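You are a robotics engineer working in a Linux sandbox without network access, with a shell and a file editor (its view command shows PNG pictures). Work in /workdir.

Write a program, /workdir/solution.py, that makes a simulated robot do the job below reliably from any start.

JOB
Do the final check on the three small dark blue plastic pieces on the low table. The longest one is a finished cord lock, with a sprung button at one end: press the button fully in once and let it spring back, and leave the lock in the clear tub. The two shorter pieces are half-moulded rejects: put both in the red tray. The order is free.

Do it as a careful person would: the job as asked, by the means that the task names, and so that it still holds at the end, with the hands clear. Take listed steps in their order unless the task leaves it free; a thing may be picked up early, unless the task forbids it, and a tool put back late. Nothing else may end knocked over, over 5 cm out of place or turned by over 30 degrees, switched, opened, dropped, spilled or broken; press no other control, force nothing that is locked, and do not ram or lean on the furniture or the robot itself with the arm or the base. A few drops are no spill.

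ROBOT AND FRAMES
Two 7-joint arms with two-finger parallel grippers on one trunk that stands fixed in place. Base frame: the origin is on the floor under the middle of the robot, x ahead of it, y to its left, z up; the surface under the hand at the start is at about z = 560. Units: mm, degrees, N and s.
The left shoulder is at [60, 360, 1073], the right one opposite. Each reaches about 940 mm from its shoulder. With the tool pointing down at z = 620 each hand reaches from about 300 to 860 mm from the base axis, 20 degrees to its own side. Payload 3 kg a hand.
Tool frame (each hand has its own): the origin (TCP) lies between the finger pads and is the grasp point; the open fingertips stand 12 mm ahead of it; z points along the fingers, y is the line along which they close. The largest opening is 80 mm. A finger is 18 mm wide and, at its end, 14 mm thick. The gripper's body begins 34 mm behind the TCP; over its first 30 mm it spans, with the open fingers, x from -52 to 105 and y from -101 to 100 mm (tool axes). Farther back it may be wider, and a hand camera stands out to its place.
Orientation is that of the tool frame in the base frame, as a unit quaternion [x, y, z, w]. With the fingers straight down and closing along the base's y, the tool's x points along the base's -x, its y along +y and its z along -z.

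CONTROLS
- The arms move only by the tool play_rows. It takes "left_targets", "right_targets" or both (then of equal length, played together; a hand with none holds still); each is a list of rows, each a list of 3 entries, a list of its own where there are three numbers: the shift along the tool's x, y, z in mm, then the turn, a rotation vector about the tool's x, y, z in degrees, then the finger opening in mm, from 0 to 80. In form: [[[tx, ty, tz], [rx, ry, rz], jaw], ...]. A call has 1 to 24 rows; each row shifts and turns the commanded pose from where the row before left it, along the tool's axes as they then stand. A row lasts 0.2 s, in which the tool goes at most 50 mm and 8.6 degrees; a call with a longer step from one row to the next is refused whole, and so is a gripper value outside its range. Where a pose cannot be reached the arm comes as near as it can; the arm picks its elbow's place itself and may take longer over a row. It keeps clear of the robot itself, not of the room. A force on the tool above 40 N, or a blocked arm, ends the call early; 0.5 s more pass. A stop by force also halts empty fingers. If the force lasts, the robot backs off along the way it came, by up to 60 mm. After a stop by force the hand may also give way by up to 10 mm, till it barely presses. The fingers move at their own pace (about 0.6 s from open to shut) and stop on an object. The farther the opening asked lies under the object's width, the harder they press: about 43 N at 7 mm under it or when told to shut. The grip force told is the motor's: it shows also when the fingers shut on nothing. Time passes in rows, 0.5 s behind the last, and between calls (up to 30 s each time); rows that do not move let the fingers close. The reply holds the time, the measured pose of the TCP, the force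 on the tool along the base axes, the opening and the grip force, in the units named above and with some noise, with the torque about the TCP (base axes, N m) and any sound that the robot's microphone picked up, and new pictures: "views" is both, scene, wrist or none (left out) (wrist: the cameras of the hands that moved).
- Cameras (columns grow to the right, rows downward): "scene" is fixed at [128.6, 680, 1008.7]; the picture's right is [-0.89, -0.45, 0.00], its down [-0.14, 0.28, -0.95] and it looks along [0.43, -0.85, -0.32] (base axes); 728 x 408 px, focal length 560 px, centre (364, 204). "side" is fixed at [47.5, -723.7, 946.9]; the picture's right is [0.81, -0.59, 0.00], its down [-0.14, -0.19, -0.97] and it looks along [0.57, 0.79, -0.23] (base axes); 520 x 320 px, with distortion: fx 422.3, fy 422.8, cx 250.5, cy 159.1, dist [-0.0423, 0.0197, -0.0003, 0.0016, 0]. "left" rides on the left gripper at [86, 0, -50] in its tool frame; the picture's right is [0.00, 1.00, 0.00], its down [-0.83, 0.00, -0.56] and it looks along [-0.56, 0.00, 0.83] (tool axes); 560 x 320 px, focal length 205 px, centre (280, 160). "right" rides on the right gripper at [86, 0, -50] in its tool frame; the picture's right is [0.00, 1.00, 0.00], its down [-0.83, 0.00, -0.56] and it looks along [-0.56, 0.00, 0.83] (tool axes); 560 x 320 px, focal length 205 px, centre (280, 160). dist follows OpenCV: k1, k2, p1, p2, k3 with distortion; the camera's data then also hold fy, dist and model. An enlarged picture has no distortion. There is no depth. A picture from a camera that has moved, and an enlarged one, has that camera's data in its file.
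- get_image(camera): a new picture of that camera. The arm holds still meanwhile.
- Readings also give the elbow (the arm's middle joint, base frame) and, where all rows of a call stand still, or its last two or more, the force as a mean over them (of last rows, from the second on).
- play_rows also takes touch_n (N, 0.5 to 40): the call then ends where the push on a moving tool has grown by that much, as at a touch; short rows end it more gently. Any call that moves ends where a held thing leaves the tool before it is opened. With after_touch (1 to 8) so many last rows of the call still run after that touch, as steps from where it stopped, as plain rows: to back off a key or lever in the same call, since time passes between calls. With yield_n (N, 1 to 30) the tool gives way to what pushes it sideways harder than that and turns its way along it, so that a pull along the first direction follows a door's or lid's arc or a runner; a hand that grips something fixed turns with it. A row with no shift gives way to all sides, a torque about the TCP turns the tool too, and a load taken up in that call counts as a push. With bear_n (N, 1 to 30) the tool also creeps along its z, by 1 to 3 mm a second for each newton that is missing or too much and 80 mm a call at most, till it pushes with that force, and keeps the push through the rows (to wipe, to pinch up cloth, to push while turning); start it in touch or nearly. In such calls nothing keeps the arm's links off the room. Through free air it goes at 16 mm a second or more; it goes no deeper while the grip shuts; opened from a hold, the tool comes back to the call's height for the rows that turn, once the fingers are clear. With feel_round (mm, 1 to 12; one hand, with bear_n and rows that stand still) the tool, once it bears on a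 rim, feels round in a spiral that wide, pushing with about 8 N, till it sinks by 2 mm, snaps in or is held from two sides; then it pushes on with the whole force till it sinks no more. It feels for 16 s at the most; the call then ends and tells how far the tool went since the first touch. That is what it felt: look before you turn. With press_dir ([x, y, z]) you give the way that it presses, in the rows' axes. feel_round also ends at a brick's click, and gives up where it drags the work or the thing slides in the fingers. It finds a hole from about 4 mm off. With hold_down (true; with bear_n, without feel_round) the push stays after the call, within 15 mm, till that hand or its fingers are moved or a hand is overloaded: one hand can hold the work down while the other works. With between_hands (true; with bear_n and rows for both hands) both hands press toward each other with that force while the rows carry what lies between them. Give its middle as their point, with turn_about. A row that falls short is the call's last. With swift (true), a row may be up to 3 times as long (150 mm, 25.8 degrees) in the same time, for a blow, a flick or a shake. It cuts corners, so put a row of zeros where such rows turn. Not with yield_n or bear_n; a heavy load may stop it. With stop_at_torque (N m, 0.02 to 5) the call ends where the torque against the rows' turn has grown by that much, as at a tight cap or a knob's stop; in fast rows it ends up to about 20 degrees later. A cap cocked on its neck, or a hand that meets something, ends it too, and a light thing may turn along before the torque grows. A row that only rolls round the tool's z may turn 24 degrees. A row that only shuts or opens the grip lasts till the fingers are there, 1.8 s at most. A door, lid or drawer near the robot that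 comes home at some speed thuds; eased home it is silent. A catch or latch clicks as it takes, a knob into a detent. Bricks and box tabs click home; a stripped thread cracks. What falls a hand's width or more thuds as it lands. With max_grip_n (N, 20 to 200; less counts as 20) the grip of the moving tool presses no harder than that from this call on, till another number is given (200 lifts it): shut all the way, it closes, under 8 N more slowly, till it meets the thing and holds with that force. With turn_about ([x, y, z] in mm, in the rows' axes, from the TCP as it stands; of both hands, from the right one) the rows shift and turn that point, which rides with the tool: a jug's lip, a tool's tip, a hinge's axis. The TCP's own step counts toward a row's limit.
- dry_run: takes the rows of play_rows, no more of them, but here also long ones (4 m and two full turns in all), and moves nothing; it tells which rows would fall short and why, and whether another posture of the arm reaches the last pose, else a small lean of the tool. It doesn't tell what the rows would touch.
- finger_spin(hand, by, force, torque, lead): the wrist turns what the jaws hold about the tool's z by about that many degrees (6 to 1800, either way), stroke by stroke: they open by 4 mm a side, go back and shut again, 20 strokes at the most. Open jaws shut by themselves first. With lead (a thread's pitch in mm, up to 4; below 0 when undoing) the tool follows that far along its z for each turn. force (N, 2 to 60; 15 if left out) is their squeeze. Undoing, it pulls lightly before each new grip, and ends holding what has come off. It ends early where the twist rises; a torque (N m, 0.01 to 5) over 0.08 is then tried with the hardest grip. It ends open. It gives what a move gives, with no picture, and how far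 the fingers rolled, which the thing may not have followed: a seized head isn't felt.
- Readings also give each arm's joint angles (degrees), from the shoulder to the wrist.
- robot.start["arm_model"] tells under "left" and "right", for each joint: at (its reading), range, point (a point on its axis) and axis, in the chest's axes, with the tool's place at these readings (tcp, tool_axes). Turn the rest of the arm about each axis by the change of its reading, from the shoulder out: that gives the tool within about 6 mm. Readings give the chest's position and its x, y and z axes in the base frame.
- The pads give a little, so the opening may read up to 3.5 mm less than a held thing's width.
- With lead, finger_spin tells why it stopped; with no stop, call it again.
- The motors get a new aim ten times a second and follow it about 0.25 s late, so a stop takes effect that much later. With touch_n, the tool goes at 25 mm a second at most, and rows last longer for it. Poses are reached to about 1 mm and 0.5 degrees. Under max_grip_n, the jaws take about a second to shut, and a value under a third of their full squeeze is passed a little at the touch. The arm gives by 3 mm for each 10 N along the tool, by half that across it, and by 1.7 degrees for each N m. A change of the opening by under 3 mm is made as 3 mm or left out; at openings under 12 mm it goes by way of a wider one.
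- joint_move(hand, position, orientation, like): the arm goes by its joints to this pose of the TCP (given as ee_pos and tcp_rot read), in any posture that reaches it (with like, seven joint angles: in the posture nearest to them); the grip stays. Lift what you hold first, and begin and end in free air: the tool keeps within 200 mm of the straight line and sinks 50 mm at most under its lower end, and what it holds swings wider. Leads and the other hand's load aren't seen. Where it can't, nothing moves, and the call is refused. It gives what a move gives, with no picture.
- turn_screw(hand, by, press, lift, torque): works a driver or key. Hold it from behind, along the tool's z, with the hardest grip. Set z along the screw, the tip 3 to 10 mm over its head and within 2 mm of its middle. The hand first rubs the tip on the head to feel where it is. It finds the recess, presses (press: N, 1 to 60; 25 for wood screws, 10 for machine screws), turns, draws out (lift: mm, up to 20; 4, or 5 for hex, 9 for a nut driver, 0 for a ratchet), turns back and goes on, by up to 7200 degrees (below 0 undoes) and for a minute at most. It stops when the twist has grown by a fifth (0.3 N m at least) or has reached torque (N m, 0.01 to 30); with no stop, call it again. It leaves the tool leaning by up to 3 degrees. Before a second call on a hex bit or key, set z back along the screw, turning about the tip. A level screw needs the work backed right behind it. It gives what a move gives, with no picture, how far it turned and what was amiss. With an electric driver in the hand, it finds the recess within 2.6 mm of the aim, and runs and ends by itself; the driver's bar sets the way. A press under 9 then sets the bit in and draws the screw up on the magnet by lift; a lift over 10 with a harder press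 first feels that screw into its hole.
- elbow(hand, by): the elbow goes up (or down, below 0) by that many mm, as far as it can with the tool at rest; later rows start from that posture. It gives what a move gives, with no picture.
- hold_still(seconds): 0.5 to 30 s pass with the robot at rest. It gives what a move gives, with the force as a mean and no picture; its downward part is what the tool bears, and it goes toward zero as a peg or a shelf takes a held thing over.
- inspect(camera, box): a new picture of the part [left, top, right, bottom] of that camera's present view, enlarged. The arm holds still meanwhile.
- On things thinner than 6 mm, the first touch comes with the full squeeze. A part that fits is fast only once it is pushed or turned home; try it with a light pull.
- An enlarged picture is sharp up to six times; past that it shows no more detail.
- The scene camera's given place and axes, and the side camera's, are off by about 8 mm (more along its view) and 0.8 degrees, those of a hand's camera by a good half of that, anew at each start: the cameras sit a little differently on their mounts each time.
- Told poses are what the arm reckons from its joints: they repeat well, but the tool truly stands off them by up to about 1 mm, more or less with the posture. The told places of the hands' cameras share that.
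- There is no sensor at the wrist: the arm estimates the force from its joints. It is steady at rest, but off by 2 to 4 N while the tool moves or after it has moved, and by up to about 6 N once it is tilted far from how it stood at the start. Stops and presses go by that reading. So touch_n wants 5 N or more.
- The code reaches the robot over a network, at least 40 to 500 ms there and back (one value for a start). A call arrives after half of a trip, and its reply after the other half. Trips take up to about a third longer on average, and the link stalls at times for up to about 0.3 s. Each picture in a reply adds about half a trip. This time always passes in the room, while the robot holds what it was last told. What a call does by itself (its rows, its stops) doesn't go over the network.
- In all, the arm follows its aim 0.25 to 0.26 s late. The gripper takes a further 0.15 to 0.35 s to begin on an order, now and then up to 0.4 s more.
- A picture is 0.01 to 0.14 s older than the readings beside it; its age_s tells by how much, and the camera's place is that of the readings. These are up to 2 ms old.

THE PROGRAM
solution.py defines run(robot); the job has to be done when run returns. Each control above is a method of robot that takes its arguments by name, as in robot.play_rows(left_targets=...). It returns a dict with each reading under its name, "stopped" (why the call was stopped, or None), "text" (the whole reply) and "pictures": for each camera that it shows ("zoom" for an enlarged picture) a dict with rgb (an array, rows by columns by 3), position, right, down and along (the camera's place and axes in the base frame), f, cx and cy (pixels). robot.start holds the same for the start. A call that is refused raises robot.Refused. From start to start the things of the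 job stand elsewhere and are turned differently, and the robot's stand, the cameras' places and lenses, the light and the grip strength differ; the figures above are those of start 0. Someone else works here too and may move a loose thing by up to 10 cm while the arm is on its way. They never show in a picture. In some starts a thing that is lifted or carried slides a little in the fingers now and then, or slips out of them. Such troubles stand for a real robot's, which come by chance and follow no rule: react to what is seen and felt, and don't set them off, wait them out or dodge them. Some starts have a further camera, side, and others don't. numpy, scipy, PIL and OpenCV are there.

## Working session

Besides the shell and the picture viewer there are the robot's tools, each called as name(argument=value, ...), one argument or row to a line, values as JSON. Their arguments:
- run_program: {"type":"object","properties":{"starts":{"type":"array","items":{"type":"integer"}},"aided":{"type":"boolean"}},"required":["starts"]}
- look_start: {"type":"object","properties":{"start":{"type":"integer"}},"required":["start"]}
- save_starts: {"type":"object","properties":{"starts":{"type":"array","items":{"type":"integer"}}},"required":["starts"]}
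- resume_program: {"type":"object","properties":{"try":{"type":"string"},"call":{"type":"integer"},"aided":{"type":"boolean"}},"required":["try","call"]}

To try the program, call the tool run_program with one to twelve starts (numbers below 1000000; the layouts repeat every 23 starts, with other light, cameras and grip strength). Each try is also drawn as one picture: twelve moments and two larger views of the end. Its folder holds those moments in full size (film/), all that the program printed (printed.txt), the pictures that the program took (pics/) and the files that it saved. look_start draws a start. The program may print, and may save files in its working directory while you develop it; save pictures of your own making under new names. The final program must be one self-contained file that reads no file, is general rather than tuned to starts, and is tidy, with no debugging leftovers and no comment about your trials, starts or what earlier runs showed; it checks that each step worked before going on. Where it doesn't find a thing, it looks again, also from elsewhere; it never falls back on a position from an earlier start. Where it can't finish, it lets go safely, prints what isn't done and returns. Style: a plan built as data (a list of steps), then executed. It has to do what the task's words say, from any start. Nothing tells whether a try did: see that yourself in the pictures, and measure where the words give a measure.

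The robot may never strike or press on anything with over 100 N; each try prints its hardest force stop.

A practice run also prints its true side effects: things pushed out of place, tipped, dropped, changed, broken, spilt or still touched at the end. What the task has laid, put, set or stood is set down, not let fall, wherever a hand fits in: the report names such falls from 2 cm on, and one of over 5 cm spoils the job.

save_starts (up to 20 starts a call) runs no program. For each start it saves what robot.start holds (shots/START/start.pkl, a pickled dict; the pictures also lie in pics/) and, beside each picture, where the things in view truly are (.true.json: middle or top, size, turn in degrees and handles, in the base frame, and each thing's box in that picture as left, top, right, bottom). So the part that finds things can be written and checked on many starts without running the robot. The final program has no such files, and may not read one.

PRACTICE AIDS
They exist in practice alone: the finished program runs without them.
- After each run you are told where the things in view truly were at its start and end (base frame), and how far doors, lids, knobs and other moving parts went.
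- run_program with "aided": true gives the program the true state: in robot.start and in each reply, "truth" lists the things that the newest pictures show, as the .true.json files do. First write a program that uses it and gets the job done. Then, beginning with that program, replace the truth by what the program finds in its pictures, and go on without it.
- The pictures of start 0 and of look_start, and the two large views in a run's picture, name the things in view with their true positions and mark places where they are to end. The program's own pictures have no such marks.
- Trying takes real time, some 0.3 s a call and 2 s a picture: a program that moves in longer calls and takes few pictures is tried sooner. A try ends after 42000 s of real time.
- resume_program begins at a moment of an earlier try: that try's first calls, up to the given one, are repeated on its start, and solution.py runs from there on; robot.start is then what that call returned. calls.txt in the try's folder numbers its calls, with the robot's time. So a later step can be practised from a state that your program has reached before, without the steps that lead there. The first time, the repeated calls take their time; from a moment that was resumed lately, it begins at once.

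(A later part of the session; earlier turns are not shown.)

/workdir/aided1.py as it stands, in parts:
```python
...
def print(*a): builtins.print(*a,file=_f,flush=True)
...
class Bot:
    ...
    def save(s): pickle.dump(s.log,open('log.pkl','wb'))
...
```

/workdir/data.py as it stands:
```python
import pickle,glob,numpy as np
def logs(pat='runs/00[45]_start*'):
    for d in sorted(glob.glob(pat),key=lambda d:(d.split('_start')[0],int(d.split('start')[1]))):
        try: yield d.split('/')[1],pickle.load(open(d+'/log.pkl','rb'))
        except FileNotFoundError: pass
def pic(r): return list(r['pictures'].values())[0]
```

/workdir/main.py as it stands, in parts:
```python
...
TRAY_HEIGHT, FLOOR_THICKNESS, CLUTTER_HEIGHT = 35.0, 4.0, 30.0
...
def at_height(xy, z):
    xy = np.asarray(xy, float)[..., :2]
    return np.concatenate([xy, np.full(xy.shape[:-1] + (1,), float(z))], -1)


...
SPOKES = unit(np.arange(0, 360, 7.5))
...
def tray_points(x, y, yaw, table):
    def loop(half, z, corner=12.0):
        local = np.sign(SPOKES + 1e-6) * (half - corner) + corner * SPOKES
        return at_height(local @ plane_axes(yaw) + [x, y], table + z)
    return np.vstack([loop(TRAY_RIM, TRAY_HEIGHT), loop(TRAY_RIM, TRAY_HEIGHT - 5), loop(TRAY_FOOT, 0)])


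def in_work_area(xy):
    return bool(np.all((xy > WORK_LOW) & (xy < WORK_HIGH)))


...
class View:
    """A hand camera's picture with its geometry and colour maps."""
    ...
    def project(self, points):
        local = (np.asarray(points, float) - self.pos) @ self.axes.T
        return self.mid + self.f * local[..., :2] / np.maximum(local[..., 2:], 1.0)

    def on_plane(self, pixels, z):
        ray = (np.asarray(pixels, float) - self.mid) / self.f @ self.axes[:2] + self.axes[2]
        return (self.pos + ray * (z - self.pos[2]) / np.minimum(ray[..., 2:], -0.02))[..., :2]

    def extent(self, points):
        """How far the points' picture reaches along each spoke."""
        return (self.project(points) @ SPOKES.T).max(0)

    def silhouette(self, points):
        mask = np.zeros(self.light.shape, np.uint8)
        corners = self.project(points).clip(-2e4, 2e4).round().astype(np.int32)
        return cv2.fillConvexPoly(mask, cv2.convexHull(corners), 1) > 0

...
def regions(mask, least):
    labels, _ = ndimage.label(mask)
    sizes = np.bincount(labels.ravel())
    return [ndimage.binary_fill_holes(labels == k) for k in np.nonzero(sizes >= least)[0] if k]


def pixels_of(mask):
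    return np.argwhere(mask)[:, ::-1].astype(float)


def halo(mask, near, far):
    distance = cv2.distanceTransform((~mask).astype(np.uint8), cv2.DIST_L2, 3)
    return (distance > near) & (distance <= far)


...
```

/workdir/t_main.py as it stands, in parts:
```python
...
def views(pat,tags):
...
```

View /workdir/runs/007_start18/film.png

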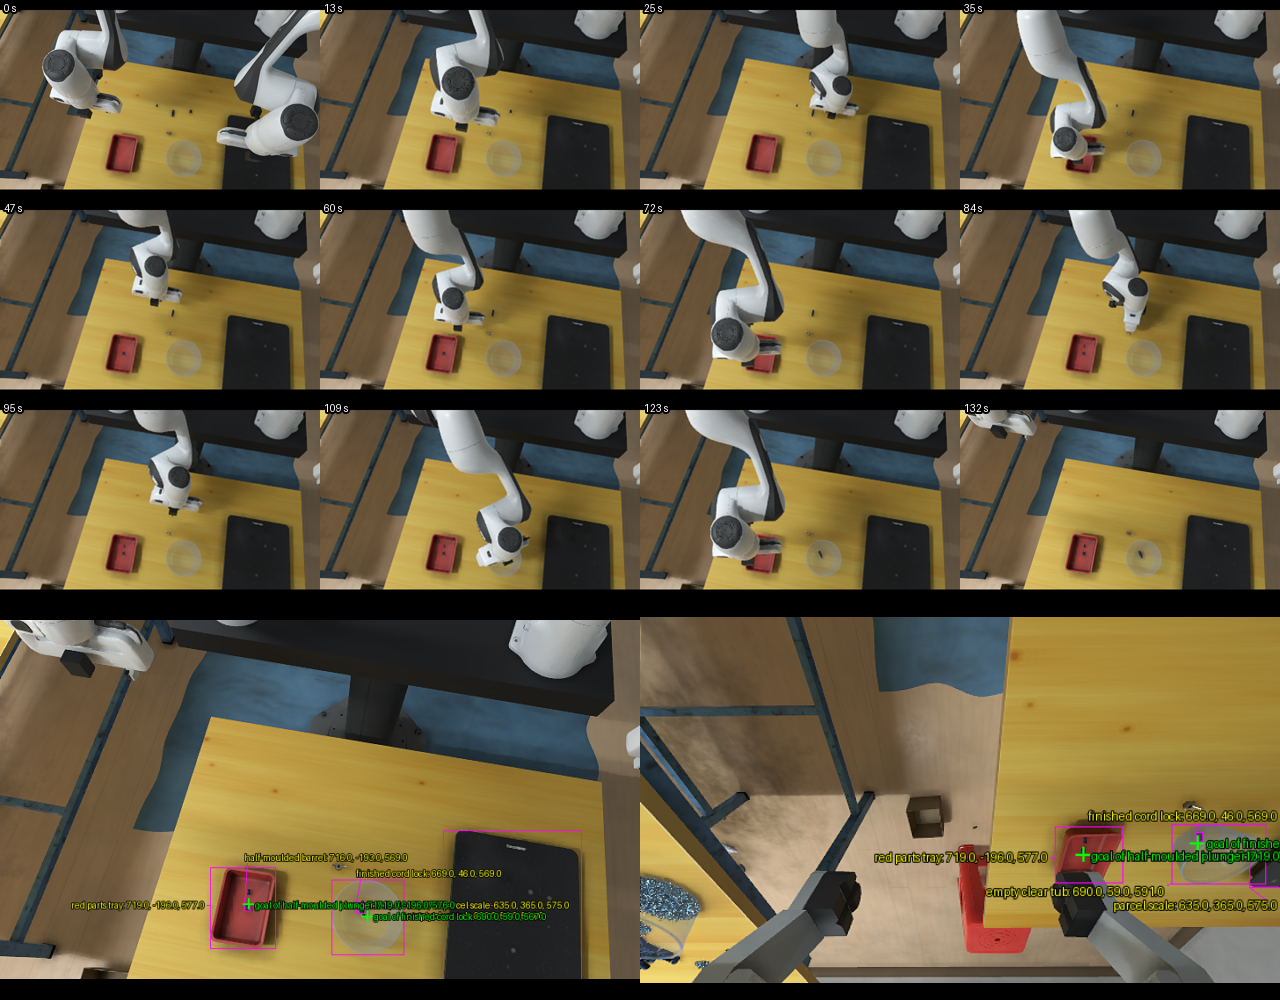

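run_program(
  starts=[23,26,29,32,36,39,40,44],
)

```text
start 23: the program ran to its end; ended at 194 s after 140 calls; force stops 0; side effects: none; picture: runs/008_start23/film.png
truly, at the start (base frame, mm): finished cord lock middle [493.0, -19.0, 565.0], turned 92.0 degrees; cord lock button middle [504.0, -19.0, 565.0], slid to -0.0 (shut 0.0, open 5.0); empty clear tub middle [766.0, 78.0, 591.0], turned -69.0 degrees; half-moulded barrel middle [471.0, 60.0, 565.0], turned 92.0 degrees; red parts tray middle [815.0, -165.0, 577.0], turned 63.0 degrees; half-moulded plunger middle [475.0, -100.0, 563.0], turned 92.0 degrees; parcel scale middle [632.0, 365.0, 575.0], turned 92.0 degrees; parcel scale tare button middle [771.0, 456.0, 591.0], slid to -0.0 (shut 0.0, open 2.0); wing nut middle [593.0, -16.0, 570.0], turned 92.0 degrees
truly, at the end (base frame, mm): finished cord lock middle [742.0, 77.0, 569.0], turned 88.0 degrees; cord lock button middle [754.0, 77.0, 569.0], slid to -0.0 (shut 0.0, open 5.0); empty clear tub middle [766.0, 78.0, 591.0], turned -69.0 degrees; half-moulded barrel middle [799.0, -172.0, 569.0], turned 60.0 degrees; red parts tray middle [815.0, -165.0, 577.0], turned 63.0 degrees; half-moulded plunger middle [796.0, -202.0, 568.0], turned 149.0 degrees; parcel scale middle [632.0, 365.0, 575.0], turned 92.0 degrees
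truly, parts that move: cord lock button slides from 0 (shut) to 5 (open) mm: -0 at the start, -0 to 5 on the way, -0 at the end; parcel scale tare button slides from 0 (shut) to 2 (open) mm: -0 at the start, -0 to -0 on the way, -0 at the end
The job is done.
t=194 calls=140 pics=52 cpu=8

start 26: the program ran to its end; ended at 160 s after 155 calls; force stops 0; side effects: none; picture: runs/008_start26/film.png
truly, at the start (base frame, mm): finished cord lock middle [461.0, 26.0, 565.0], turned 93.0 degrees; cord lock button middle [472.0, 27.0, 565.0], slid to -0.0 (shut 0.0, open 5.0); empty clear tub middle [714.0, 98.0, 591.0], turned -84.0 degrees; half-moulded barrel middle [436.0, 105.0, 565.0], turned 93.0 degrees; red parts tray middle [824.0, -93.0, 577.0], turned -51.0 degrees; half-moulded plunger middle [446.0, -55.0, 563.0], turned 93.0 degrees; parcel scale middle [589.0, 414.0, 575.0], turned 93.0 degrees; parcel scale tare button middle [726.0, 510.0, 591.0], slid to -0.0 (shut 0.0, open 2.0); wing nut middle [561.0, 32.0, 570.0], turned 93.0 degrees
truly, at the end (base frame, mm): finished cord lock middle [707.0, 101.0, 569.0], turned 68.0 degrees; cord lock button middle [717.0, 97.0, 569.0], slid to -0.0 (shut 0.0, open 5.0); empty clear tub middle [714.0, 98.0, 591.0], turned -84.0 degrees; half-moulded barrel middle [822.0, -78.0, 569.0], turned 130.0 degrees; red parts tray middle [824.0, -93.0, 577.0], turned -51.0 degrees; half-moulded plunger middle [815.0, -95.0, 570.0], turned -94.0 degrees; parcel scale middle [589.0, 414.0, 575.0], turned 93.0 degrees
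truly, parts that move: cord lock button slides from 0 (shut) to 5 (open) mm: -0 at the start, -0 to 5 on the way, -0 at the end; parcel scale tare button slides from 0 (shut) to 2 (open) mm: -0 at the start, -0 to -0 on the way, -0 at the end
The job is done.
t=160 calls=155 pics=67 cpu=6

start 29: the program ran to its end; ended at 156 s after 142 calls; force stops 0; side effects: none; picture: runs/008_start29/film.png
truly, at the start (base frame, mm): finished cord lock middle [540.0, -42.0, 565.0], turned 85.0 degrees; cord lock button middle [551.0, -43.0, 565.0], slid to -0.0 (shut 0.0, open 5.0); empty clear tub middle [809.0, -26.0, 591.0], turned -104.0 degrees; half-moulded barrel middle [527.0, 39.0, 565.0], turned 85.0 degrees; red parts tray middle [705.0, -230.0, 577.0], turned 79.0 degrees; half-moulded plunger middle [514.0, -120.0, 563.0], turned 85.0 degrees; parcel scale middle [721.0, 324.0, 575.0], turned 85.0 degrees; wing nut middle [640.0, -50.0, 570.0], turned 85.0 degrees
truly, at the end (base frame, mm): finished cord lock middle [803.0, -30.0, 569.0], turned 113.0 degrees; empty clear tub middle [809.0, -26.0, 591.0], turned -104.0 degrees; half-moulded barrel middle [708.0, -204.0, 569.0], turned 146.0 degrees; red parts tray middle [705.0, -230.0, 577.0], turned 79.0 degrees; half-moulded plunger middle [704.0, -231.0, 568.0], turned 101.0 degrees
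truly, parts that move: cord lock button slides from 0 (shut) to 5 (open) mm: -0 at the start, -0 to 5 on the way, -0 at the end; parcel scale tare button slides from 0 (shut) to 2 (open) mm: -0 at the start, -0 to -0 on the way, -0 at the end
The job is done.
t=156 calls=142 pics=58 cpu=6

start 32: the program ran to its end; ended at 171 s after 158 calls; force stops 0; side effects: none; picture: runs/008_start32/film.png
truly, at the start (base frame, mm): finished cord lock middle [505.0, 62.0, 565.0], turned 91.0 degrees; empty clear tub middle [577.0, 215.0, 591.0], turned 1.0 degrees; half-moulded barrel middle [483.0, 141.0, 565.0], turned 91.0 degrees; red parts tray middle [713.0, -124.0, 577.0], turned 176.0 degrees; half-moulded plunger middle [487.0, -19.0, 563.0], turned 91.0 degrees; wing nut middle [605.0, 65.0, 570.0], turned 91.0 degrees; parcel scale middle [645.0, 446.0, 575.0], turned 91.0 degrees
truly, at the end (base frame, mm): finished cord lock middle [564.0, 218.0, 569.0], turned 74.0 degrees; cord lock button middle [574.0, 215.0, 569.0], slid to -0.0 (shut 0.0, open 5.0); empty clear tub middle [577.0, 215.0, 591.0], turned 1.0 degrees; half-moulded barrel middle [708.0, -126.0, 569.0], turned 110.0 degrees; red parts tray middle [713.0, -124.0, 577.0], turned 176.0 degrees; parcel scale middle [645.0, 446.0, 575.0], turned 91.0 degrees; cord lock barrel middle [503.0, -878.0, 725.0], turned 4.0 degrees; cord lock barrel middle [469.0, -886.0, 725.0], turned 126.0 degrees
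truly, parts that move: cord lock button slides from 0 (shut) to 5 (open) mm: -0 at the start, -0 to 5 on the way, -0 at the end; parcel scale tare button slides from 0 (shut) to 2 (open) mm: -0 at the start, -0 to -0 on the way, -0 at the end
The job is done.
t=171 calls=158 pics=70 cpu=5

start 36: the program ran to its end; ended at 139 s after 148 calls; force stops 0; side effects: none; picture: runs/008_start36/film.png
truly, at the start (base frame, mm): finished cord lock middle [504.0, 12.0, 565.0], turned 88.0 degrees; empty clear tub middle [704.0, 46.0, 591.0], turned 176.0 degrees; half-moulded barrel middle [487.0, 92.0, 565.0], turned 88.0 degrees; red parts tray middle [785.0, -141.0, 577.0], turned 2.0 degrees; parcel scale middle [665.0, 387.0, 575.0], turned 88.0 degrees; wing nut middle [604.0, 9.0, 570.0], turned 88.0 degrees; parcel scale tare button middle [810.0, 471.0, 591.0], slid to -0.0 (shut 0.0, open 2.0)
truly, at the end (base frame, mm): finished cord lock middle [681.0, 37.0, 569.0], turned 102.0 degrees; empty clear tub middle [704.0, 46.0, 591.0], turned 176.0 degrees; red parts tray middle [785.0, -141.0, 577.0], turned 2.0 degrees; parcel scale middle [665.0, 387.0, 575.0], turned 88.0 degrees
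truly, parts that move: parcel scale tare button slides from 0 (shut) to 2 (open) mm: -0 at the start, -0 to -0 on the way, -0 at the end; cord lock button slides from 0 (shut) to 5 (open) mm: -0 at the start, -0 to 5 on the way, -0 at the end
The job is done.
t=139 calls=148 pics=64 cpu=8

start 39: the program ran to its end; ended at 200 s after 155 calls; force stops 0; side effects: none; picture: runs/008_start39/film.png
truly, at the start (base frame, mm): finished cord lock middle [518.0, -21.0, 565.0], turned 84.0 degrees; cord lock button middle [529.0, -23.0, 565.0], slid to -0.0 (shut 0.0, open 5.0); empty clear tub middle [678.0, 89.0, 591.0], turned -113.0 degrees; half-moulded barrel middle [507.0, 60.0, 565.0], turned 84.0 degrees; red parts tray middle [386.0, -218.0, 577.0], turned -88.0 degrees; half-moulded plunger middle [489.0, -99.0, 563.0], turned 84.0 degrees; wing nut middle [618.0, -33.0, 570.0], turned 84.0 degrees; parcel scale middle [710.0, 339.0, 575.0], turned 84.0 degrees
truly, at the end (base frame, mm): finished cord lock middle [659.0, 61.0, 569.0], turned 146.0 degrees; cord lock button middle [665.0, 70.0, 569.0], slid to -0.0 (shut 0.0, open 5.0); empty clear tub middle [678.0, 89.0, 591.0], turned -113.0 degrees; half-moulded barrel middle [409.0, -220.0, 569.0], turned 93.0 degrees; red parts tray middle [386.0, -218.0, 577.0], turned -88.0 degrees; half-moulded plunger middle [383.0, -216.0, 568.0], turned 107.0 degrees
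truly, parts that move: cord lock button slides from 0 (shut) to 5 (open) mm: -0 at the start, -0 to 5 on the way, -0 at the end; parcel scale tare button slides from 0 (shut) to 2 (open) mm: -0 at the start, -0 to -0 on the way, -0 at the end
The job is done.
t=200 calls=155 pics=66 cpu=6

start 40: the program ran to its end; ended at 175 s after 156 calls; force stops 0; side effects: none; picture: runs/008_start40/film.png
truly, at the start (base frame, mm): finished cord lock middle [492.0, 32.0, 565.0], turned 91.0 degrees; cord lock button middle [504.0, 32.0, 565.0], slid to -0.0 (shut 0.0, open 5.0); empty clear tub middle [593.0, 143.0, 591.0], turned -176.0 degrees; half-moulded barrel middle [471.0, 111.0, 565.0], turned 91.0 degrees; red parts tray middle [785.0, -145.0, 577.0], turned -34.0 degrees; half-moulded plunger middle [473.0, -49.0, 563.0], turned 91.0 degrees; parcel scale middle [638.0, 413.0, 575.0], turned 91.0 degrees; wing nut middle [592.0, 33.0, 570.0], turned 91.0 degrees; parcel scale tare button middle [779.0, 502.0, 591.0], slid to -0.0 (shut 0.0, open 2.0)
truly, at the end (base frame, mm): finished cord lock middle [588.0, 145.0, 569.0], turned 134.0 degrees; cord lock button middle [596.0, 153.0, 569.0], slid to -0.0 (shut 0.0, open 5.0); empty clear tub middle [593.0, 143.0, 591.0], turned -176.0 degrees; half-moulded barrel middle [745.0, -128.0, 569.0], turned -118.0 degrees; red parts tray middle [785.0, -145.0, 577.0], turned -34.0 degrees; half-moulded plunger middle [771.0, -138.0, 568.0], turned 105.0 degrees; parcel scale middle [638.0, 413.0, 575.0], turned 91.0 degrees
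truly, parts that move: cord lock button slides from 0 (shut) to 5 (open) mm: -0 at the start, -0 to 5 on the way, -0 at the end; parcel scale tare button slides from 0 (shut) to 2 (open) mm: -0 at the start, -0 to -0 on the way, -0 at the end
The job is done.
t=175 calls=156 pics=66 cpu=5

start 44: the program ran to its end; ended at 150 s after 144 calls; force stops 0; side effects: none; picture: runs/008_start44/film.png
truly, at the start (base frame, mm): finished cord lock middle [461.0, 60.0, 565.0], turned 95.0 degrees; cord lock button middle [473.0, 61.0, 565.0], slid to -0.0 (shut 0.0, open 5.0); empty clear tub middle [715.0, 189.0, 591.0], turned 115.0 degrees; half-moulded barrel middle [434.0, 138.0, 565.0], turned 95.0 degrees; red parts tray middle [816.0, -58.0, 577.0], turned -21.0 degrees; half-moulded plunger middle [449.0, -22.0, 563.0], turned 95.0 degrees; parcel scale middle [576.0, 452.0, 575.0], turned 95.0 degrees; wing nut middle [561.0, 69.0, 570.0], turned 95.0 degrees
truly, at the end (base frame, mm): finished cord lock middle [706.0, 191.0, 569.0], turned 75.0 degrees; cord lock button middle [717.0, 188.0, 569.0], slid to -0.0 (shut 0.0, open 5.0); empty clear tub middle [715.0, 189.0, 591.0], turned 115.0 degrees; half-moulded barrel middle [803.0, -48.0, 569.0], turned 91.0 degrees; red parts tray middle [816.0, -58.0, 577.0], turned -21.0 degrees; half-moulded plunger middle [788.0, -51.0, 568.0], turned 167.0 degrees; parcel scale middle [576.0, 452.0, 575.0], turned 95.0 degrees; cord lock barrel middle [521.0, -878.0, 725.0], turned 8.0 degrees
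truly, parts that move: cord lock button slides from 0 (shut) to 5 (open) mm: -0 at the start, -0 to 5 on the way, -0 at the end; parcel scale tare button slides from 0 (shut) to 2 (open) mm: -0 at the start, -0 to -0 on the way, -0 at the end
The job is done.
t=150 calls=144 pics=57 cpu=7
```

```bash
cd /workdir && for s in 23 26 29 32 36 39 40 44; do echo "== $s"; grep -E "best_arm|choose\(arr\([0-9]{4,}|!!|DRY|SOUND|jaw" runs/008_start$s/dev.txt | sed -E 's/arr\([0-9]+, 7\), fn//; s/^ *([0-9.]+) # *[0-9]+ +/\1 /; s/P\(\[([^]]*)\] yaw [-0-9]+ L ([0-9.]+) w [0-9.]+ fl [0-9.]+\)/P(\1 L\2)/' | grep -vE "jaw [1-9]" | awk 'prev!=substr($2,1,6) || $2!~/choose/ {print} {prev=substr($2,1,6)}' | cut -c1-110; done
```

```text
== 23
16.3 best_arm(P(468.   61.5 L13.5), False) -> right
33.3 jaw 0.0 -> gap 9.1 F 42.2
33.3 choose() -> [[ 797.1 -170.5  580.   -30.2   15. ], 21.1]
54.0 best_arm(P(472.8 -98.5 L10.8), False) -> right
71.4 jaw 0.0 -> gap 6.5 F 42.0
71.4 choose() -> [[ 792.8 -202.2  579.3   59.6   10. ], 18.5]
94.0 best_arm(P(494.5 -17.8 L30.9), True) -> left
125.1 jaw 0.0 -> gap 25.7 F 41.9
128.8 best_arm(P(495.9 -18.  L30.9), False) -> left
145.3 jaw 0.0 -> gap 8.8 F 42.2
145.3 choose() -> [[748.5  93.5 591.3 -41.8   0. ], 20.8]
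== 26
12.7 best_arm(P(438.5 104.7 L13.4), False) -> right
27.3 jaw 0.0 -> gap 9.2 F 25.0
27.3 choose() -> [[805.6 -91.  588.3  39.2  30. ], 21.2]
45.7 best_arm(P(446.8 -55.2 L10.8), False) -> right
59.7 jaw 0.0 -> gap 6.8 F 24.4
59.7 choose() -> [[801.9 -85.2 588.2  39.2  30. ], 18.8]
78.3 best_arm(P(466.9  26.1 L30.9), True) -> left
103.3 jaw 0.0 -> gap 25.9 F 25.1
106.5 best_arm(P(464.4  25.5 L30.8), False) -> left
119.6 jaw 0.0 -> gap 9.0 F 24.8
119.6 choose() -> [[716.   97.5 591.9 -21.8   0. ], 21.0]
== 29
15.4 best_arm(P( 513.9 -121.1 L10.4), False) -> right
29.8 jaw 0.0 -> gap 6.8 F 24.0
29.8 choose() -> [[ 705.8 -225.6  579.2   11.7    0. ], 18.8]
47.4 best_arm(P(524.6  36.8 L13.7), False) -> right
63.7 jaw 0.0 -> gap 9.1 F 24.1
63.7 choose() -> [[ 709.2 -202.8  578.8   56.4    0. ], 21.1]
88.5 best_arm(P(542.7 -44.6 L30.9), True) -> right
106.6 jaw 0.0 -> gap 25.8 F 24.0
110.0 best_arm(P(543.6 -43.2 L31.0), False) -> right
125.0 jaw 0.0 -> gap 9.1 F 24.0
125.0 choose() -> [[786.5 -34.  603.   24.   25. ], 21.1]
== 32
15.2 best_arm(P(483.2 139.3 L13.5), False) -> right
32.8 jaw 0.0 -> gap 9.2 F 33.0
32.8 choose() -> [[ 711.6 -123.5  582.4   19.9    0. ], 21.2]
51.1 best_arm(P(486.  -20.4 L10.6), False) -> right
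67.3 jaw 0.0 -> gap 6.8 F 32.9
67.3 choose() -> [[ 740.2 -124.8  578.6   20.     0. ], 18.8]
84.9 best_arm(P(508.8  60.  L31.0), True) -> right
101.2 jaw 0.0 -> gap 25.9 F 33.1
104.6 best_arm(P(509.1  62.3 L31.2), False) -> left
131.5 jaw 0.0 -> gap 9.2 F 33.2
131.5 choose() -> [[578.  213.  591.8 -15.8   0. ], 21.2]
== 36
12.5 best_arm(P(480.  -68.9 L10.7), False) -> right
25.7 jaw 0.0 -> gap 6.6 F 39.2
25.7 choose() -> [[ 762.4 -142.1  580.9   16.8    0. ], 18.6]
41.6 best_arm(P(484.4  90.7 L13.4), False) -> right
56.7 jaw 0.0 -> gap 8.9 F 39.3
56.7 choose() -> [[ 777.3 -142.8  580.6   16.7    5. ], 20.9]
79.0 best_arm(P(506.4  10.4 L30.8), True) -> right
94.5 jaw 0.0 -> gap 25.7 F 39.2
97.8 best_arm(P(509.6  11.7 L31.3), False) -> right
110.8 jaw 0.0 -> gap 8.8 F 39.3
110.8 choose() -> [[688.5  29.5 592.8  52.1   0. ], 20.8]
== 39
20.7 best_arm(P( 486.4 -100.3 L10.6), False) -> right
37.9 jaw 0.0 -> gap 6.6 F 36.6
37.9 choose() -> [[ 385.6 -216.1  579.2   23.8    0. ], 18.6]
56.9 best_arm(P(504.5  56.2 L13.2), False) -> right
76.1 jaw 0.0 -> gap 9.0 F 36.3
76.1 choose() -> [[ 386.1 -248.1  579.    68.3    0. ], 21.0]
99.6 best_arm(P(519.9 -23.8 L30.7), True) -> right
119.8 jaw 0.0 -> gap 25.7 F 35.8
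123.5 best_arm(P(521.6 -23.1 L31.0), False) -> right
140.1 jaw 0.0 -> gap 8.8 F 36.0
140.1 choose() -> [[660.  73. 592.  36.   0.], 20.8]
== 40
17.1 best_arm(P(474. -49. L11.0), False) -> right
31.0 jaw 0.0 -> gap 6.5 F 45.2
31.0 choose() -> [[ 774.8 -136.9  579.7   16.5    5. ], 18.5]
48.3 best_arm(P(472.1 111.6 L13.8), False) -> right
63.7 jaw 0.0 -> gap 9.0 F 45.3
63.7 choose() -> [[ 749.8 -121.8  581.3  -28.5    0. ], 21.0]
86.2 best_arm(P(497.4  31.8 L31.4), True) -> right
100.9 jaw 0.0 -> gap 25.6 F 44.9
104.3 best_arm(P(497.   33.2 L31.6), False) -> right
119.9 jaw 0.0 -> gap 9.0 F 44.9
119.9 choose() -> [[593.  149.5 591.7  43.3   0. ], 21.0]
== 44
14.7 best_arm(P(434.6 137.1 L13.0), False) -> right
29.4 jaw 0.0 -> gap 9.0 F 38.6
29.4 choose() -> [[787.4 -51.6 587.2   1.6  30. ], 21.0]
47.8 best_arm(P(449.  -22.2 L10.6), False) -> right
60.9 jaw 0.0 -> gap 6.6 F 38.9
60.9 choose() -> [[781.3 -46.6 587.2   1.8  25. ], 18.6]
80.5 best_arm(P(467.1  59.8 L30.6), True) -> left
107.1 jaw 0.0 -> gap 25.6 F 38.7
110.1 best_arm(P(464.5  59.5 L30.9), False) -> left
123.2 jaw 0.0 -> gap 8.8 F 39.1
123.2 choose() -> [[714.5 184.5 591.7 -15.    0. ], 20.8]
```

```bash
cd /workdir && cat > vs.py <<'EOF'
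# montage of logged views: vs.py out ncols run:idx,idx ...
import sys,pickle,glob
from PIL import Image, ImageDraw
out=sys.argv[1]; nc=int(sys.argv[2]); ims=[]
for a in sys.argv[3:]:
    d,ix=a.split(':'); L=pickle.load(open('runs/'+d+'/views.pkl','rb'))
    for k in ix.split(','):
        i=Image.fromarray(L[int(k)]['pic']['rgb']); ImageDraw.Draw(i).text((3,3),d+' '+k,fill=(255,0,255)); ims.append(i)
W=560;H=320
im=Image.new('RGB',(W*nc,H*((len(ims)+nc-1)//nc)))
for k,i in enumerate(ims): im.paste(i,(k%nc*W,k//nc*H))
im.save(out)
EOF
awk '/set_down\(tray\)/{c++} c>=1' runs/008_start26/dev.txt | grep -v "find_pieces(V, S) -> \[\]" | cut -c1-170 | head -90
```

```text
  27.3 # 32   set_down(tray)
  27.3 # 33     choose(arr(36652, 7), fn) -> [[805.6 -91.  588.3  39.2  30. ], 21.2]
  27.3 # 33     carry_to([805.6 -91.  588.3  39.2  30. ])
  29.1 # 34       move(right, [437.8 105.1 630.7   2.7   0. ], 15) -> None
  31.5 # 35       move(right, [621.7   7.1 630.7  21.   15. ], 25) -> None
  34.0 # 36       move(right, [805.6 -91.  630.7  39.2  30. ], 25) -> None
  34.0 # 36     sight(tray)
  34.0 # 37       view 18 right f=205
  34.0 # 37       find_tub(V, 560.7) -> None
  34.0 # 37       find_tray(V, 560.7) -> [825.1 -94.1 128.6]
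  34.0 # 38     choose(arr(36652, 7), fn) -> [[805.4 -91.9 588.3  39.2  30. ], 21.2]
  34.0 # 38     carry_to([805.4 -91.9 588.3  39.2  30. ])
  35.6 # 39       move(right, [805.9 -90.5 615.7  39.1  29.7], 15) -> None
  36.4 # 40       move(right, [805.7 -91.2 615.7  39.1  29.8], 25) -> None
  37.2 # 41       move(right, [805.4 -91.9 615.7  39.2  30. ], 25) -> None
  40.6 # 43     lower(right, [805.4 -91.9 588.3  39.2  30. ]) -> False
  42.0 # 44     jaw 21.2 -> gap 21.1 F 0.1
  44.0 # 45     move(right, [806.1 -91.8 680.9  39.1  30.2]) -> None
  44.0 # 45   look_into(tray)
  45.7 # 46     move(right, [ 792.2 -105.5  780.7   19.2    0. ]) -> None
  45.7 # 47     view 19 right f=205
  45.7 # 47     find_tub(V, 560.7) -> [716.   97.5   0. ]
  45.7 # 47     find_tray(V, 560.7) -> [826.  -92.7 129. ]
  45.7 # 47     find_spots(V, S) -> [[824.9 -78. ], [779.4 384.6], [774.8 332.4], [748.8 322.8], [ 784.4 -342.5], [751.7 309. ], [742.5 306.2]]
  45.7 # 48     view 20 right f=1234
  45.7 # 48     find_pieces(V, S) -> [P([823.1 -78.9] yaw -142 L 13.6 w 9.6 fl 564.7)]
  45.7 # 49     view 21 right f=1234
  45.7 # 50     view 22 right f=1234
  45.7 # 51     view 23 right f=1234
  45.7 # 52     view 24 right f=1234
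  45.7 # 52 put(reject, 2)
  45.7 # 52   pick_up(reject)
  45.7 # 52     straddle(reject)
  45.7 # 52       best_arm(P([446.8 -55.2] yaw -177 L 10.8 w 7.2 fl 560.0), False) -> right
  45.7 # 53       choose(arr(72, 7), fn, P([446.8 -55.2] yaw -177 L 10.8 w 7.2 fl 560.0)) -> [[446.8 -55.2 572.    2.8   0. ], 27.2]
  49.9 # 54       move(right, [446.8 -55.2 650.7   2.8   0. ]) -> None
  49.9 # 54       measure(P([446.8 -55.2] yaw -177 L 10.8 w 7.2 fl 560.0))
  49.9 # 55         view 25 right f=205
  49.9 # 55         find_tub(V, 560.7) -> None
  49.9 # 55         find_tray(V, 560.7) -> None
  49.9 # 56         view 26 right f=613
  49.9 # 56         find_pieces(V, S) -> [P([445.7 -54.7] yaw -177 L 10.8 w 7.3 fl 560.7)]
  49.9 # 56       -> P([445.7 -54.7] yaw -177 L 10.8 w 7.3 fl 560.7)
  49.9 # 57       choose(arr(72, 7), fn, P([445.7 -54.7] yaw -177 L 10.8 w 7.3 fl 560.7)) -> [[445.7 -54.7 572.7   2.6   0. ], 27.3]
  51.3 # 58       move(right, [445.7 -54.7 650.7   2.6   0. ]) -> None
  57.5 # 60       STOP stopped in row 10 (right hand): the force on the tool changed by as much as was asked; the commanded pose now lies on the row's line, as far along 
  57.5 # 60       lower(right, [445.7 -54.7 572.7   2.6   0. ]) -> True
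  58.3 # 61       move(right, [445.7 -54.7 573.8   2.6   0. ]) -> None
  58.3 # 61     -> P([445.7 -54.7] yaw -177 L 10.8 w 7.3 fl 560.7)
  59.7 # 62     jaw 0.0 -> gap 6.8 F 24.4
  59.7 # 62   set_down(tray)
  59.7 # 63     choose(arr(36652, 7), fn) -> [[801.9 -85.2 588.2  39.2  30. ], 18.8]
  59.7 # 63     carry_to([801.9 -85.2 588.2  39.2  30. ])
  61.6 # 64       move(right, [446.1 -54.7 630.8   2.4  -0.3], 15) -> None
  63.9 # 65       move(right, [624.  -70.  630.8  20.8  14.8], 25) -> None
  66.3 # 66       move(right, [801.9 -85.2 630.8  39.2  30. ], 25) -> None
  66.3 # 66     sight(tray)
  66.3 # 67       view 27 right f=205
  66.3 # 67       find_tub(V, 560.8) -> None
  66.3 # 67       find_tray(V, 560.8) -> [824.1 -94.9 129. ]
  66.3 # 68     choose(arr(36652, 7), fn) -> [[808.8 -98.3 588.2  39.1  30. ], 18.8]
  66.3 # 68     carry_to([808.8 -98.3 588.2  39.1  30. ])
  68.0 # 69       move(right, [802.6 -85.9 615.8  39.   30.1], 15) -> None
  68.9 # 70       move(right, [805.7 -92.1 615.8  39.   30.1], 25) -> None
  69.7 # 71       move(right, [808.8 -98.3 615.8  39.1  30. ], 25) -> None
  73.3 # 73     lower(right, [808.8 -98.3 588.2  39.1  30. ]) -> False
  74.7 # 74     jaw 18.8 -> gap 18.8 F 0.1
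  76.7 # 75     move(right, [809.  -98.  680.8  39.4  30. ]) -> None
  76.7 # 75   look_into(tray)
  78.3 # 76     move(right, [ 792.4 -105.9  780.8   19.1    0. ]) -> None
  78.3 # 77     view 28 right f=205
  78.3 # 77     find_tub(V, 560.8) -> [716.   94.5   0. ]
  78.3 # 77     find_tray(V, 560.8) -> [825.3 -94.1 128.9]
  78.3 # 77     find_spots(V, S) -> [[824.4 -78.9], [817.6 -95.7], [778.2 373.4], [777.5 398.8], [776.3 330. ], [751.5 319.4], [727.7 317.2], [ 784.2 -343.6], [726.4 300.
  78.3 # 78     view 29 right f=1234
  78.3 # 78     find_pieces(V, S) -> [P([817.2 -95.2] yaw -162 L 10.0 w 7.2 fl 564.8), P([823.3 -78.5] yaw -140 L 13.6 w 9.6 fl 564.8)]
  78.3 # 79     view 30 right f=1234
  78.3 # 80     view 31 right f=1234
  78.3 # 81     view 32 right f=1234
  78.3 # 82     view 33 right f=1234
  78.3 # 83     view 34 right f=1234
  78.3 # 84     view 35 right f=1234
  78.3 # 84 press()
  78.3 # 84   straddle(lock)
  78.3 # 84     best_arm(P([466.9  26.1] yaw 4 L 30.9 w 9.5 fl 560.0), True) -> left
  78.3 # 84     park(right)
  83.3 # 85       move(right, [ 400. -480.  900.    0.    0.]) -> None
  83.3 # 85     calibrate(left)
  86.3 # 86       move(left, [620. 100. 840.   0.   0.]) -> None
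  86.3 # 87       view 36 left f=205
```

```bash
cd /workdir && python3 vs.py v/a.png 3 008_start26:18,19,20,27,28,29,25,26,30
```

```text
(no output)
```

View /workdir/v/a.png

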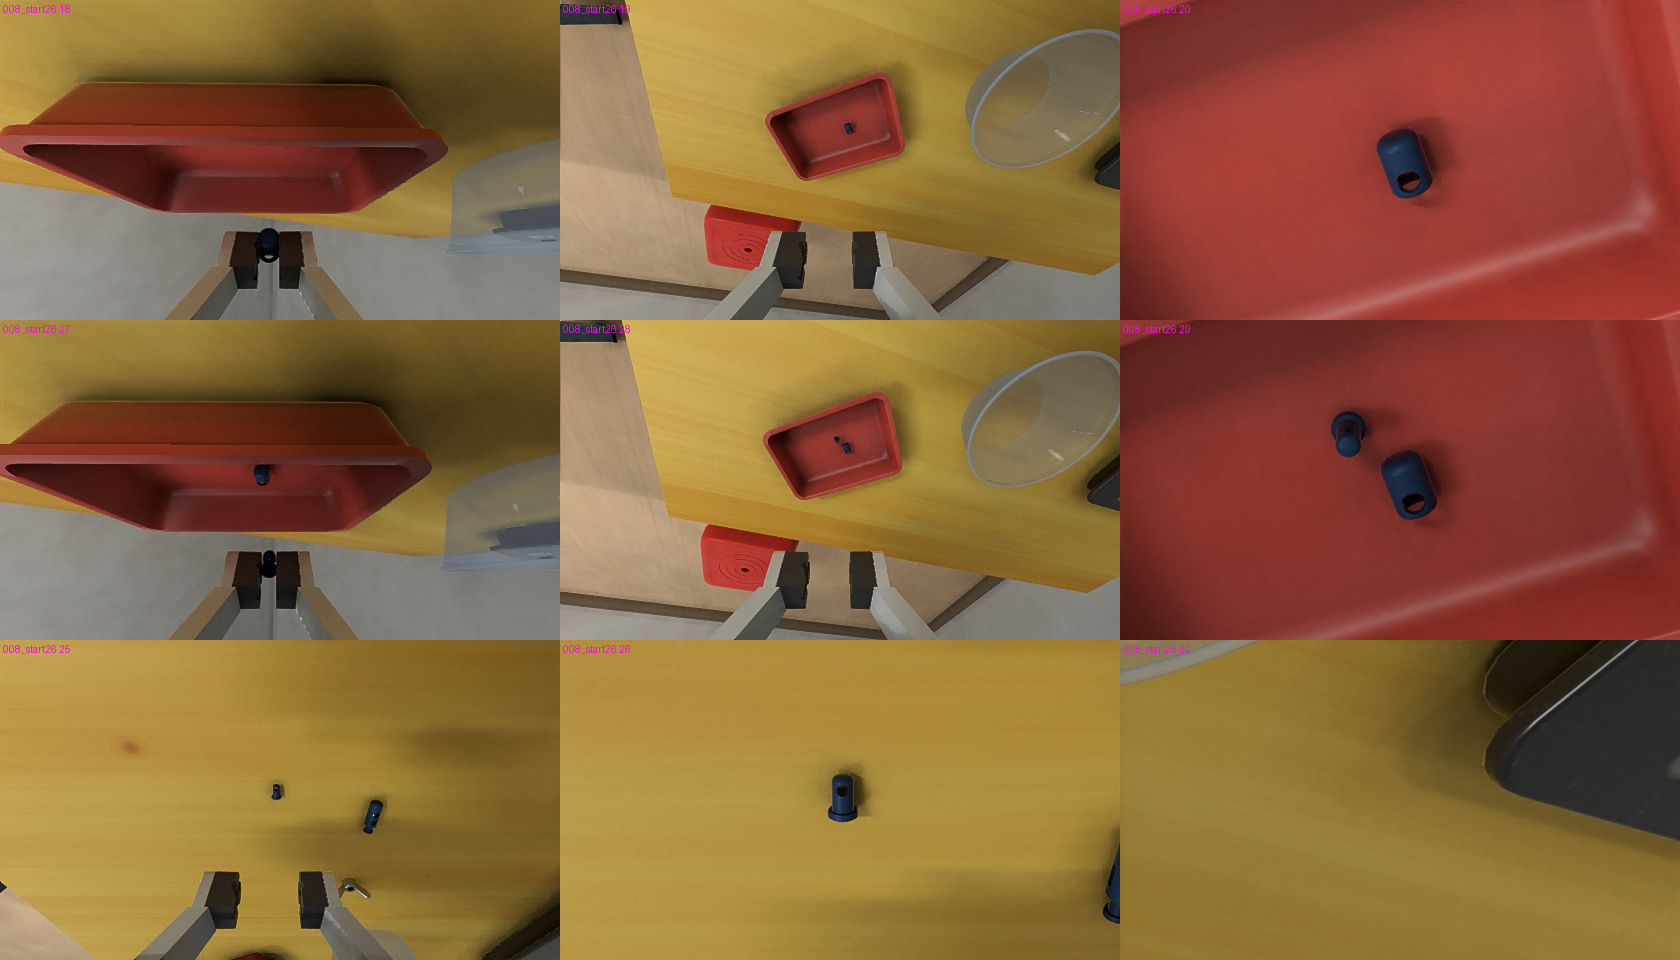

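```bash
cd /workdir && cat > lv.py <<'EOF'
# logged views of main.py runs with truth of the layout
import pickle,glob,json,re,numpy as np
import main as M
from main import *
np.set_printoptions(linewidth=200,suppress=True,precision=2)
def layout(s):
    T={}
    for f in glob.glob(f'shots/{s%23}/pics/*.true.json')+glob.glob(f'shots/{s%23}/*.true.json'):
        j=json.load(open(f)); j=j if isinstance(j,list) else j.get('things',j)
        for t in j: T[t['name']]=t
    return T
class FA:
    def __init__(s,e): s.position=e['position']; s.rotation=Rotation.from_quat(e['quat']); s.gap=e['gap']; s.camera_shift=e['shift']
def logged(pat):
    for d in sorted(glob.glob(pat)):
        try: L=pickle.load(open(d+'/views.pkl','rb'))
        except FileNotFoundError: continue
        s=int(d.split('start')[1]); T=layout(s)
        for k,e in enumerate(L):
            if e['calibrated']: yield d.split('/')[1],k,e,T
def view(e): return View(e['pic'],FA(e))
EOF
ls shots/0 shots/0/pics; python3 -c "
from lv import *
T=layout(23); print({k:(v['centre'],v.get('yaw')) for k,v in T.items()})"
```

```text
shots/0:
pics
start.pkl

shots/0/pics:
000_left.json
000_left.png
000_left.true.json
000_right.json
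000_right.png
000_right.true.json
000_scene.json
000_scene.png
000_scene.true.json
000_side.json
000_side.png
000_side.true.json
{'finished cord lock': ([493.0, -19.0, 565.0], 92.0), 'empty clear tub': ([766.0, 78.0, 591.0], -69.0), 'half-moulded barrel': ([471.0, 60.0, 565.0], 92.0), 'red parts tray': ([815.0, -165.0, 577.0], 63.0), 'parcel scale': ([632.0, 365.0, 575.0], 92.0), 'wing nut': ([593.0, -16.0, 570.0], 92.0), 'parcel scale tare button': ([771.0, 456.0, 591.0], None)}
```

```bash
cd /workdir && cat > t_tray2.py <<'EOF'
from lv import *
import t_main
def fits(view, table=560.):
    unhidden = ndimage.binary_erosion(view.free, iterations=3)
    for mask in regions(ndimage.binary_opening(view.red & view.free), 400):
        middle = view.on_plane(pixels_of(mask).mean(0), table + TRAY_HEIGHT / 2)
        outline = pixels_of(mask & ~ndimage.binary_erosion(mask) & unhidden)[::2]
        if not in_work_area(middle) or len(outline) < 20: continue
        wood=view.wood[halo(mask, 2, 6) & view.free].mean()
        mm_per_pixel = np.linalg.norm(view.pos - at_height(middle, table)) / view.f
        def misfit(pose):
            return ((outline @ SPOKES.T - view.extent(tray_points(*pose, table))).max(1) + 0.5) * mm_per_pixel
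        def overlap(pose):
            shape = view.silhouette(tray_points(*pose, table)) & view.free
            return (shape & mask).sum() / (shape | mask).sum()
        pose = max((least_squares(misfit, [*middle, yaw], loss="cauchy", f_scale=2, max_nfev=30).x for yaw in (0, 45, 90, 135)), key=overlap)
        whole = cv2.contourArea(cv2.convexHull(view.project(tray_points(*pose, table)).astype(np.float32)))
        yield pose,overlap(pose),mask.sum()/whole,wood,np.median(np.abs(misfit(pose))),mask.sum()
R=[]
def add(name,v,t,tag):
    for pose,ov,vis,wood,res,n in fits(v):
        R.append((name,tag,np.linalg.norm(pose[:2]-t['centre'][:2]),abs((pose[2]-t['yaw']+90)%180-90),ov,vis,wood,res,n,v.pos[2]))
for name,k,e,T in logged('runs/00[78]*'):
    if e['kind']=='get_image': add(f'{name}:{k}',view(e),T['red parts tray'],'hold' if e['holding'] else '-')
last={}
for name,h,t,v,T in t_main.views('runs/005*',('survey1','survey2','over','after','after2','hover','end')):
    add(name,v,layout(int(name.split('start')[1]))['red parts tray'],t[:10])
pickle.dump(R,open('v/tray.pkl','wb'))
A=np.array([r[2:] for r in R])
good=(A[:,0]<6)&(A[:,1]<5)
print(len(A),good.sum())
print('bad with overlap>0.8')
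for r in R:
    if (r[2]>6 or r[3]>5) and r[4]>0.8 and r[5]>0.5: print(r[:2],np.array(r[2:]))
print('good but weak')
for r in R:
    if not (r[2]>6 or r[3]>5) and (r[4]<0.9 or r[6]<0.5) and r[5]>0.5: print(r[:2],np.array(r[2:]))
EOF
python3 t_tray2.py
```

```text
323 240
bad with overlap>0.8
('007_start20:4', '-') [   8.82    7.95    0.82    0.86    1.      2.75 1528.    908.85]
('008_start23:4', '-') [   7.79    0.61    0.91    0.96    1.      1.87 1855.    899.46]
('008_start23:8', '-') [   6.25    1.11    0.95    0.99    1.      1.   3811.    880.64]
('008_start26:4', '-') [   7.1     0.85    0.94    1.      1.      0.95 1789.    905.29]
('008_start26:46', 'hold') [  30.17   89.99    0.84    0.61    0.84    1.36 5224.    697.49]
('008_start29:9', '-') [   2.64   12.14    0.84    1.07    1.      4.84 6095.    885.17]
('008_start29:23', '-') [   9.      0.09    0.97    0.84    1.      1.97 7818.    694.48]
('008_start29:25', 'hold') [    6.9      1.74     0.97     0.53     0.98     0.98 80936.     660.28]
('008_start29:38', '-') [   6.23    0.85    0.98    0.87    1.      1.59 9237.    694.36]
('008_start32:45', '-') [   6.84    1.65    0.94    0.98    0.99    1.68 4592.    680.8 ]
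('008_start32:47', 'hold') [   9.03    0.08    0.98    0.88    0.96    1.24 6694.    713.38]
('008_start36:4', '-') [   8.01    1.87    0.85    0.9     0.95    1.24 1684.    916.7 ]
('008_start40:28', '-') [   9.04    1.11    0.95    0.87    0.87    1.15 2723.    699.37]
('005_start4', 'hover half') [   5.87   14.4     0.83    0.63    0.8     7.99 8133.    690.6 ]
('005_start8', 'survey2') [   6.69    2.66    0.94    0.98    1.      1.16 4296.    888.27]
('005_start8', 'over empty') [    8.13     5.01     0.94     0.67     0.99     2.45 10813.     698.66]
('005_start8', 'after empt') [    7.45     2.4      0.95     0.76     0.99     2.57 10910.     708.28]
('005_start8', 'after2 emp') [   7.9     3.04    0.95    0.98    1.      2.48 8924.    808.25]
('005_start9', 'hover fini') [  17.72    3.72    0.98    0.6     1.      1.56 5338.    686.5 ]
('005_start9', 'hover fini') [   6.77    6.02    0.97    0.7     1.      1.49 6189.    686.02]
('005_start9', 'hover half') [   4.14    5.72    0.97    0.71    1.      1.82 6277.    693.38]
('005_start10', 'after empt') [   2.07    5.75    0.94    0.62    0.98    2.78 7522.    702.33]
('005_start10', 'survey1') [   6.56    0.19    0.94    1.02    0.97    1.   2353.    910.33]
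('005_start10', 'hover half') [  12.96    1.05    0.94    0.57    0.86    4.89 3909.    695.93]
('005_start13', 'hover fini') [   9.81    3.14    0.94    0.58    0.84    0.19 7416.    696.35]
('005_start13', 'over empty') [  20.36    3.35    0.86    0.77    0.6     5.53 7551.    700.63]
('005_start13', 'after red ') [    6.27     0.79     0.99     0.89     1.       0.45 24671.     705.93]
('005_start13', 'end') [   6.66    1.02    0.91    0.97    0.94    0.66 2481.    906.33]
('005_start14', 'hover fini') [  38.08   89.62    0.86    0.78    0.84   16.75 5222.    697.69]
('005_start15', 'survey2') [    6.1      8.85     0.91     0.72     1.       2.69 10031.     880.07]
('005_start16', 'survey1') [  10.39    2.05    0.86    0.93    0.82    2.61 8053.    909.34]
('005_start17', 'after red ') [    7.69     1.18     0.98     0.93     1.       0.86 21737.     714.59]
('005_start17', 'after2 red') [   7.89    1.13    0.98    1.01    1.      0.7  9087.    814.79]
('005_start17', 'end') [  10.91    2.17    0.91    0.95    1.      1.79 2367.    916.81]
good but weak
('008_start23:20', 'hold') [    1.6      0.03     0.85     0.67     0.74     1.53 21986.     640.11]
('008_start32:17', '-') [   4.99    1.73    0.88    0.92    0.92    4.96 4156.    693.86]
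('008_start36:42', '-') [   3.57    0.79    0.63    0.56    0.55    2.56 9178.    840.01]
('008_start40:4', '-') [   1.48    1.1     0.9     0.94    1.      0.72 1725.    913.87]
('008_start44:4', '-') [   5.64    0.92    0.89    1.      1.      1.28 1748.    905.08]
('005_start13', 'survey1') [   5.22    3.81    0.87    0.95    0.93    0.98 1832.    906.22]
('005_start17', 'survey2') [   1.67    3.61    0.85    0.9     0.74    3.46 3683.    892.16]
('005_start17', 'after2 emp') [   3.45    1.77    0.83    0.86    0.83    2.98 3795.    810.36]
('005_start17', 'survey1') [   3.61    1.98    0.86    0.91    1.      1.47 1666.    915.19]
```

```bash
cd /workdir && cat > t_tray3.py <<'EOF'
from lv import *
import sys
from PIL import Image
ims=[]
for a in sys.argv[1:]:
    d,k=a.split(':'); e=pickle.load(open('runs/'+d+'/views.pkl','rb'))[int(k)]; v=view(e)
    t=layout(int(d.split('start')[1]))['red parts tray']
    im=e['pic']['rgb'].copy()
    m=ndimage.binary_opening(v.red&v.free); im[m&~ndimage.binary_erosion(m)]=(0,255,0)
    s=v.silhouette(tray_points(*t['centre'][:2],t['yaw'],560)); im[s&~ndimage.binary_erosion(s)]=(0,0,255)
    cv2.putText(im,a,(3,12),0,0.4,(255,0,255)); ims.append(im)
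while len(ims)%3: ims.append(ims[0]*0)
Image.fromarray(np.vstack([np.hstack(ims[i:i+3]) for i in range(0,len(ims),3)])).save('v/a.png')
EOF
python3 t_tray3.py 008_start29:9 008_start23:20 008_start36:42 008_start32:17 008_start29:25 008_start29:23 007_start20:4 008_start36:4 008_start26:46
```

```text
(no output)
```

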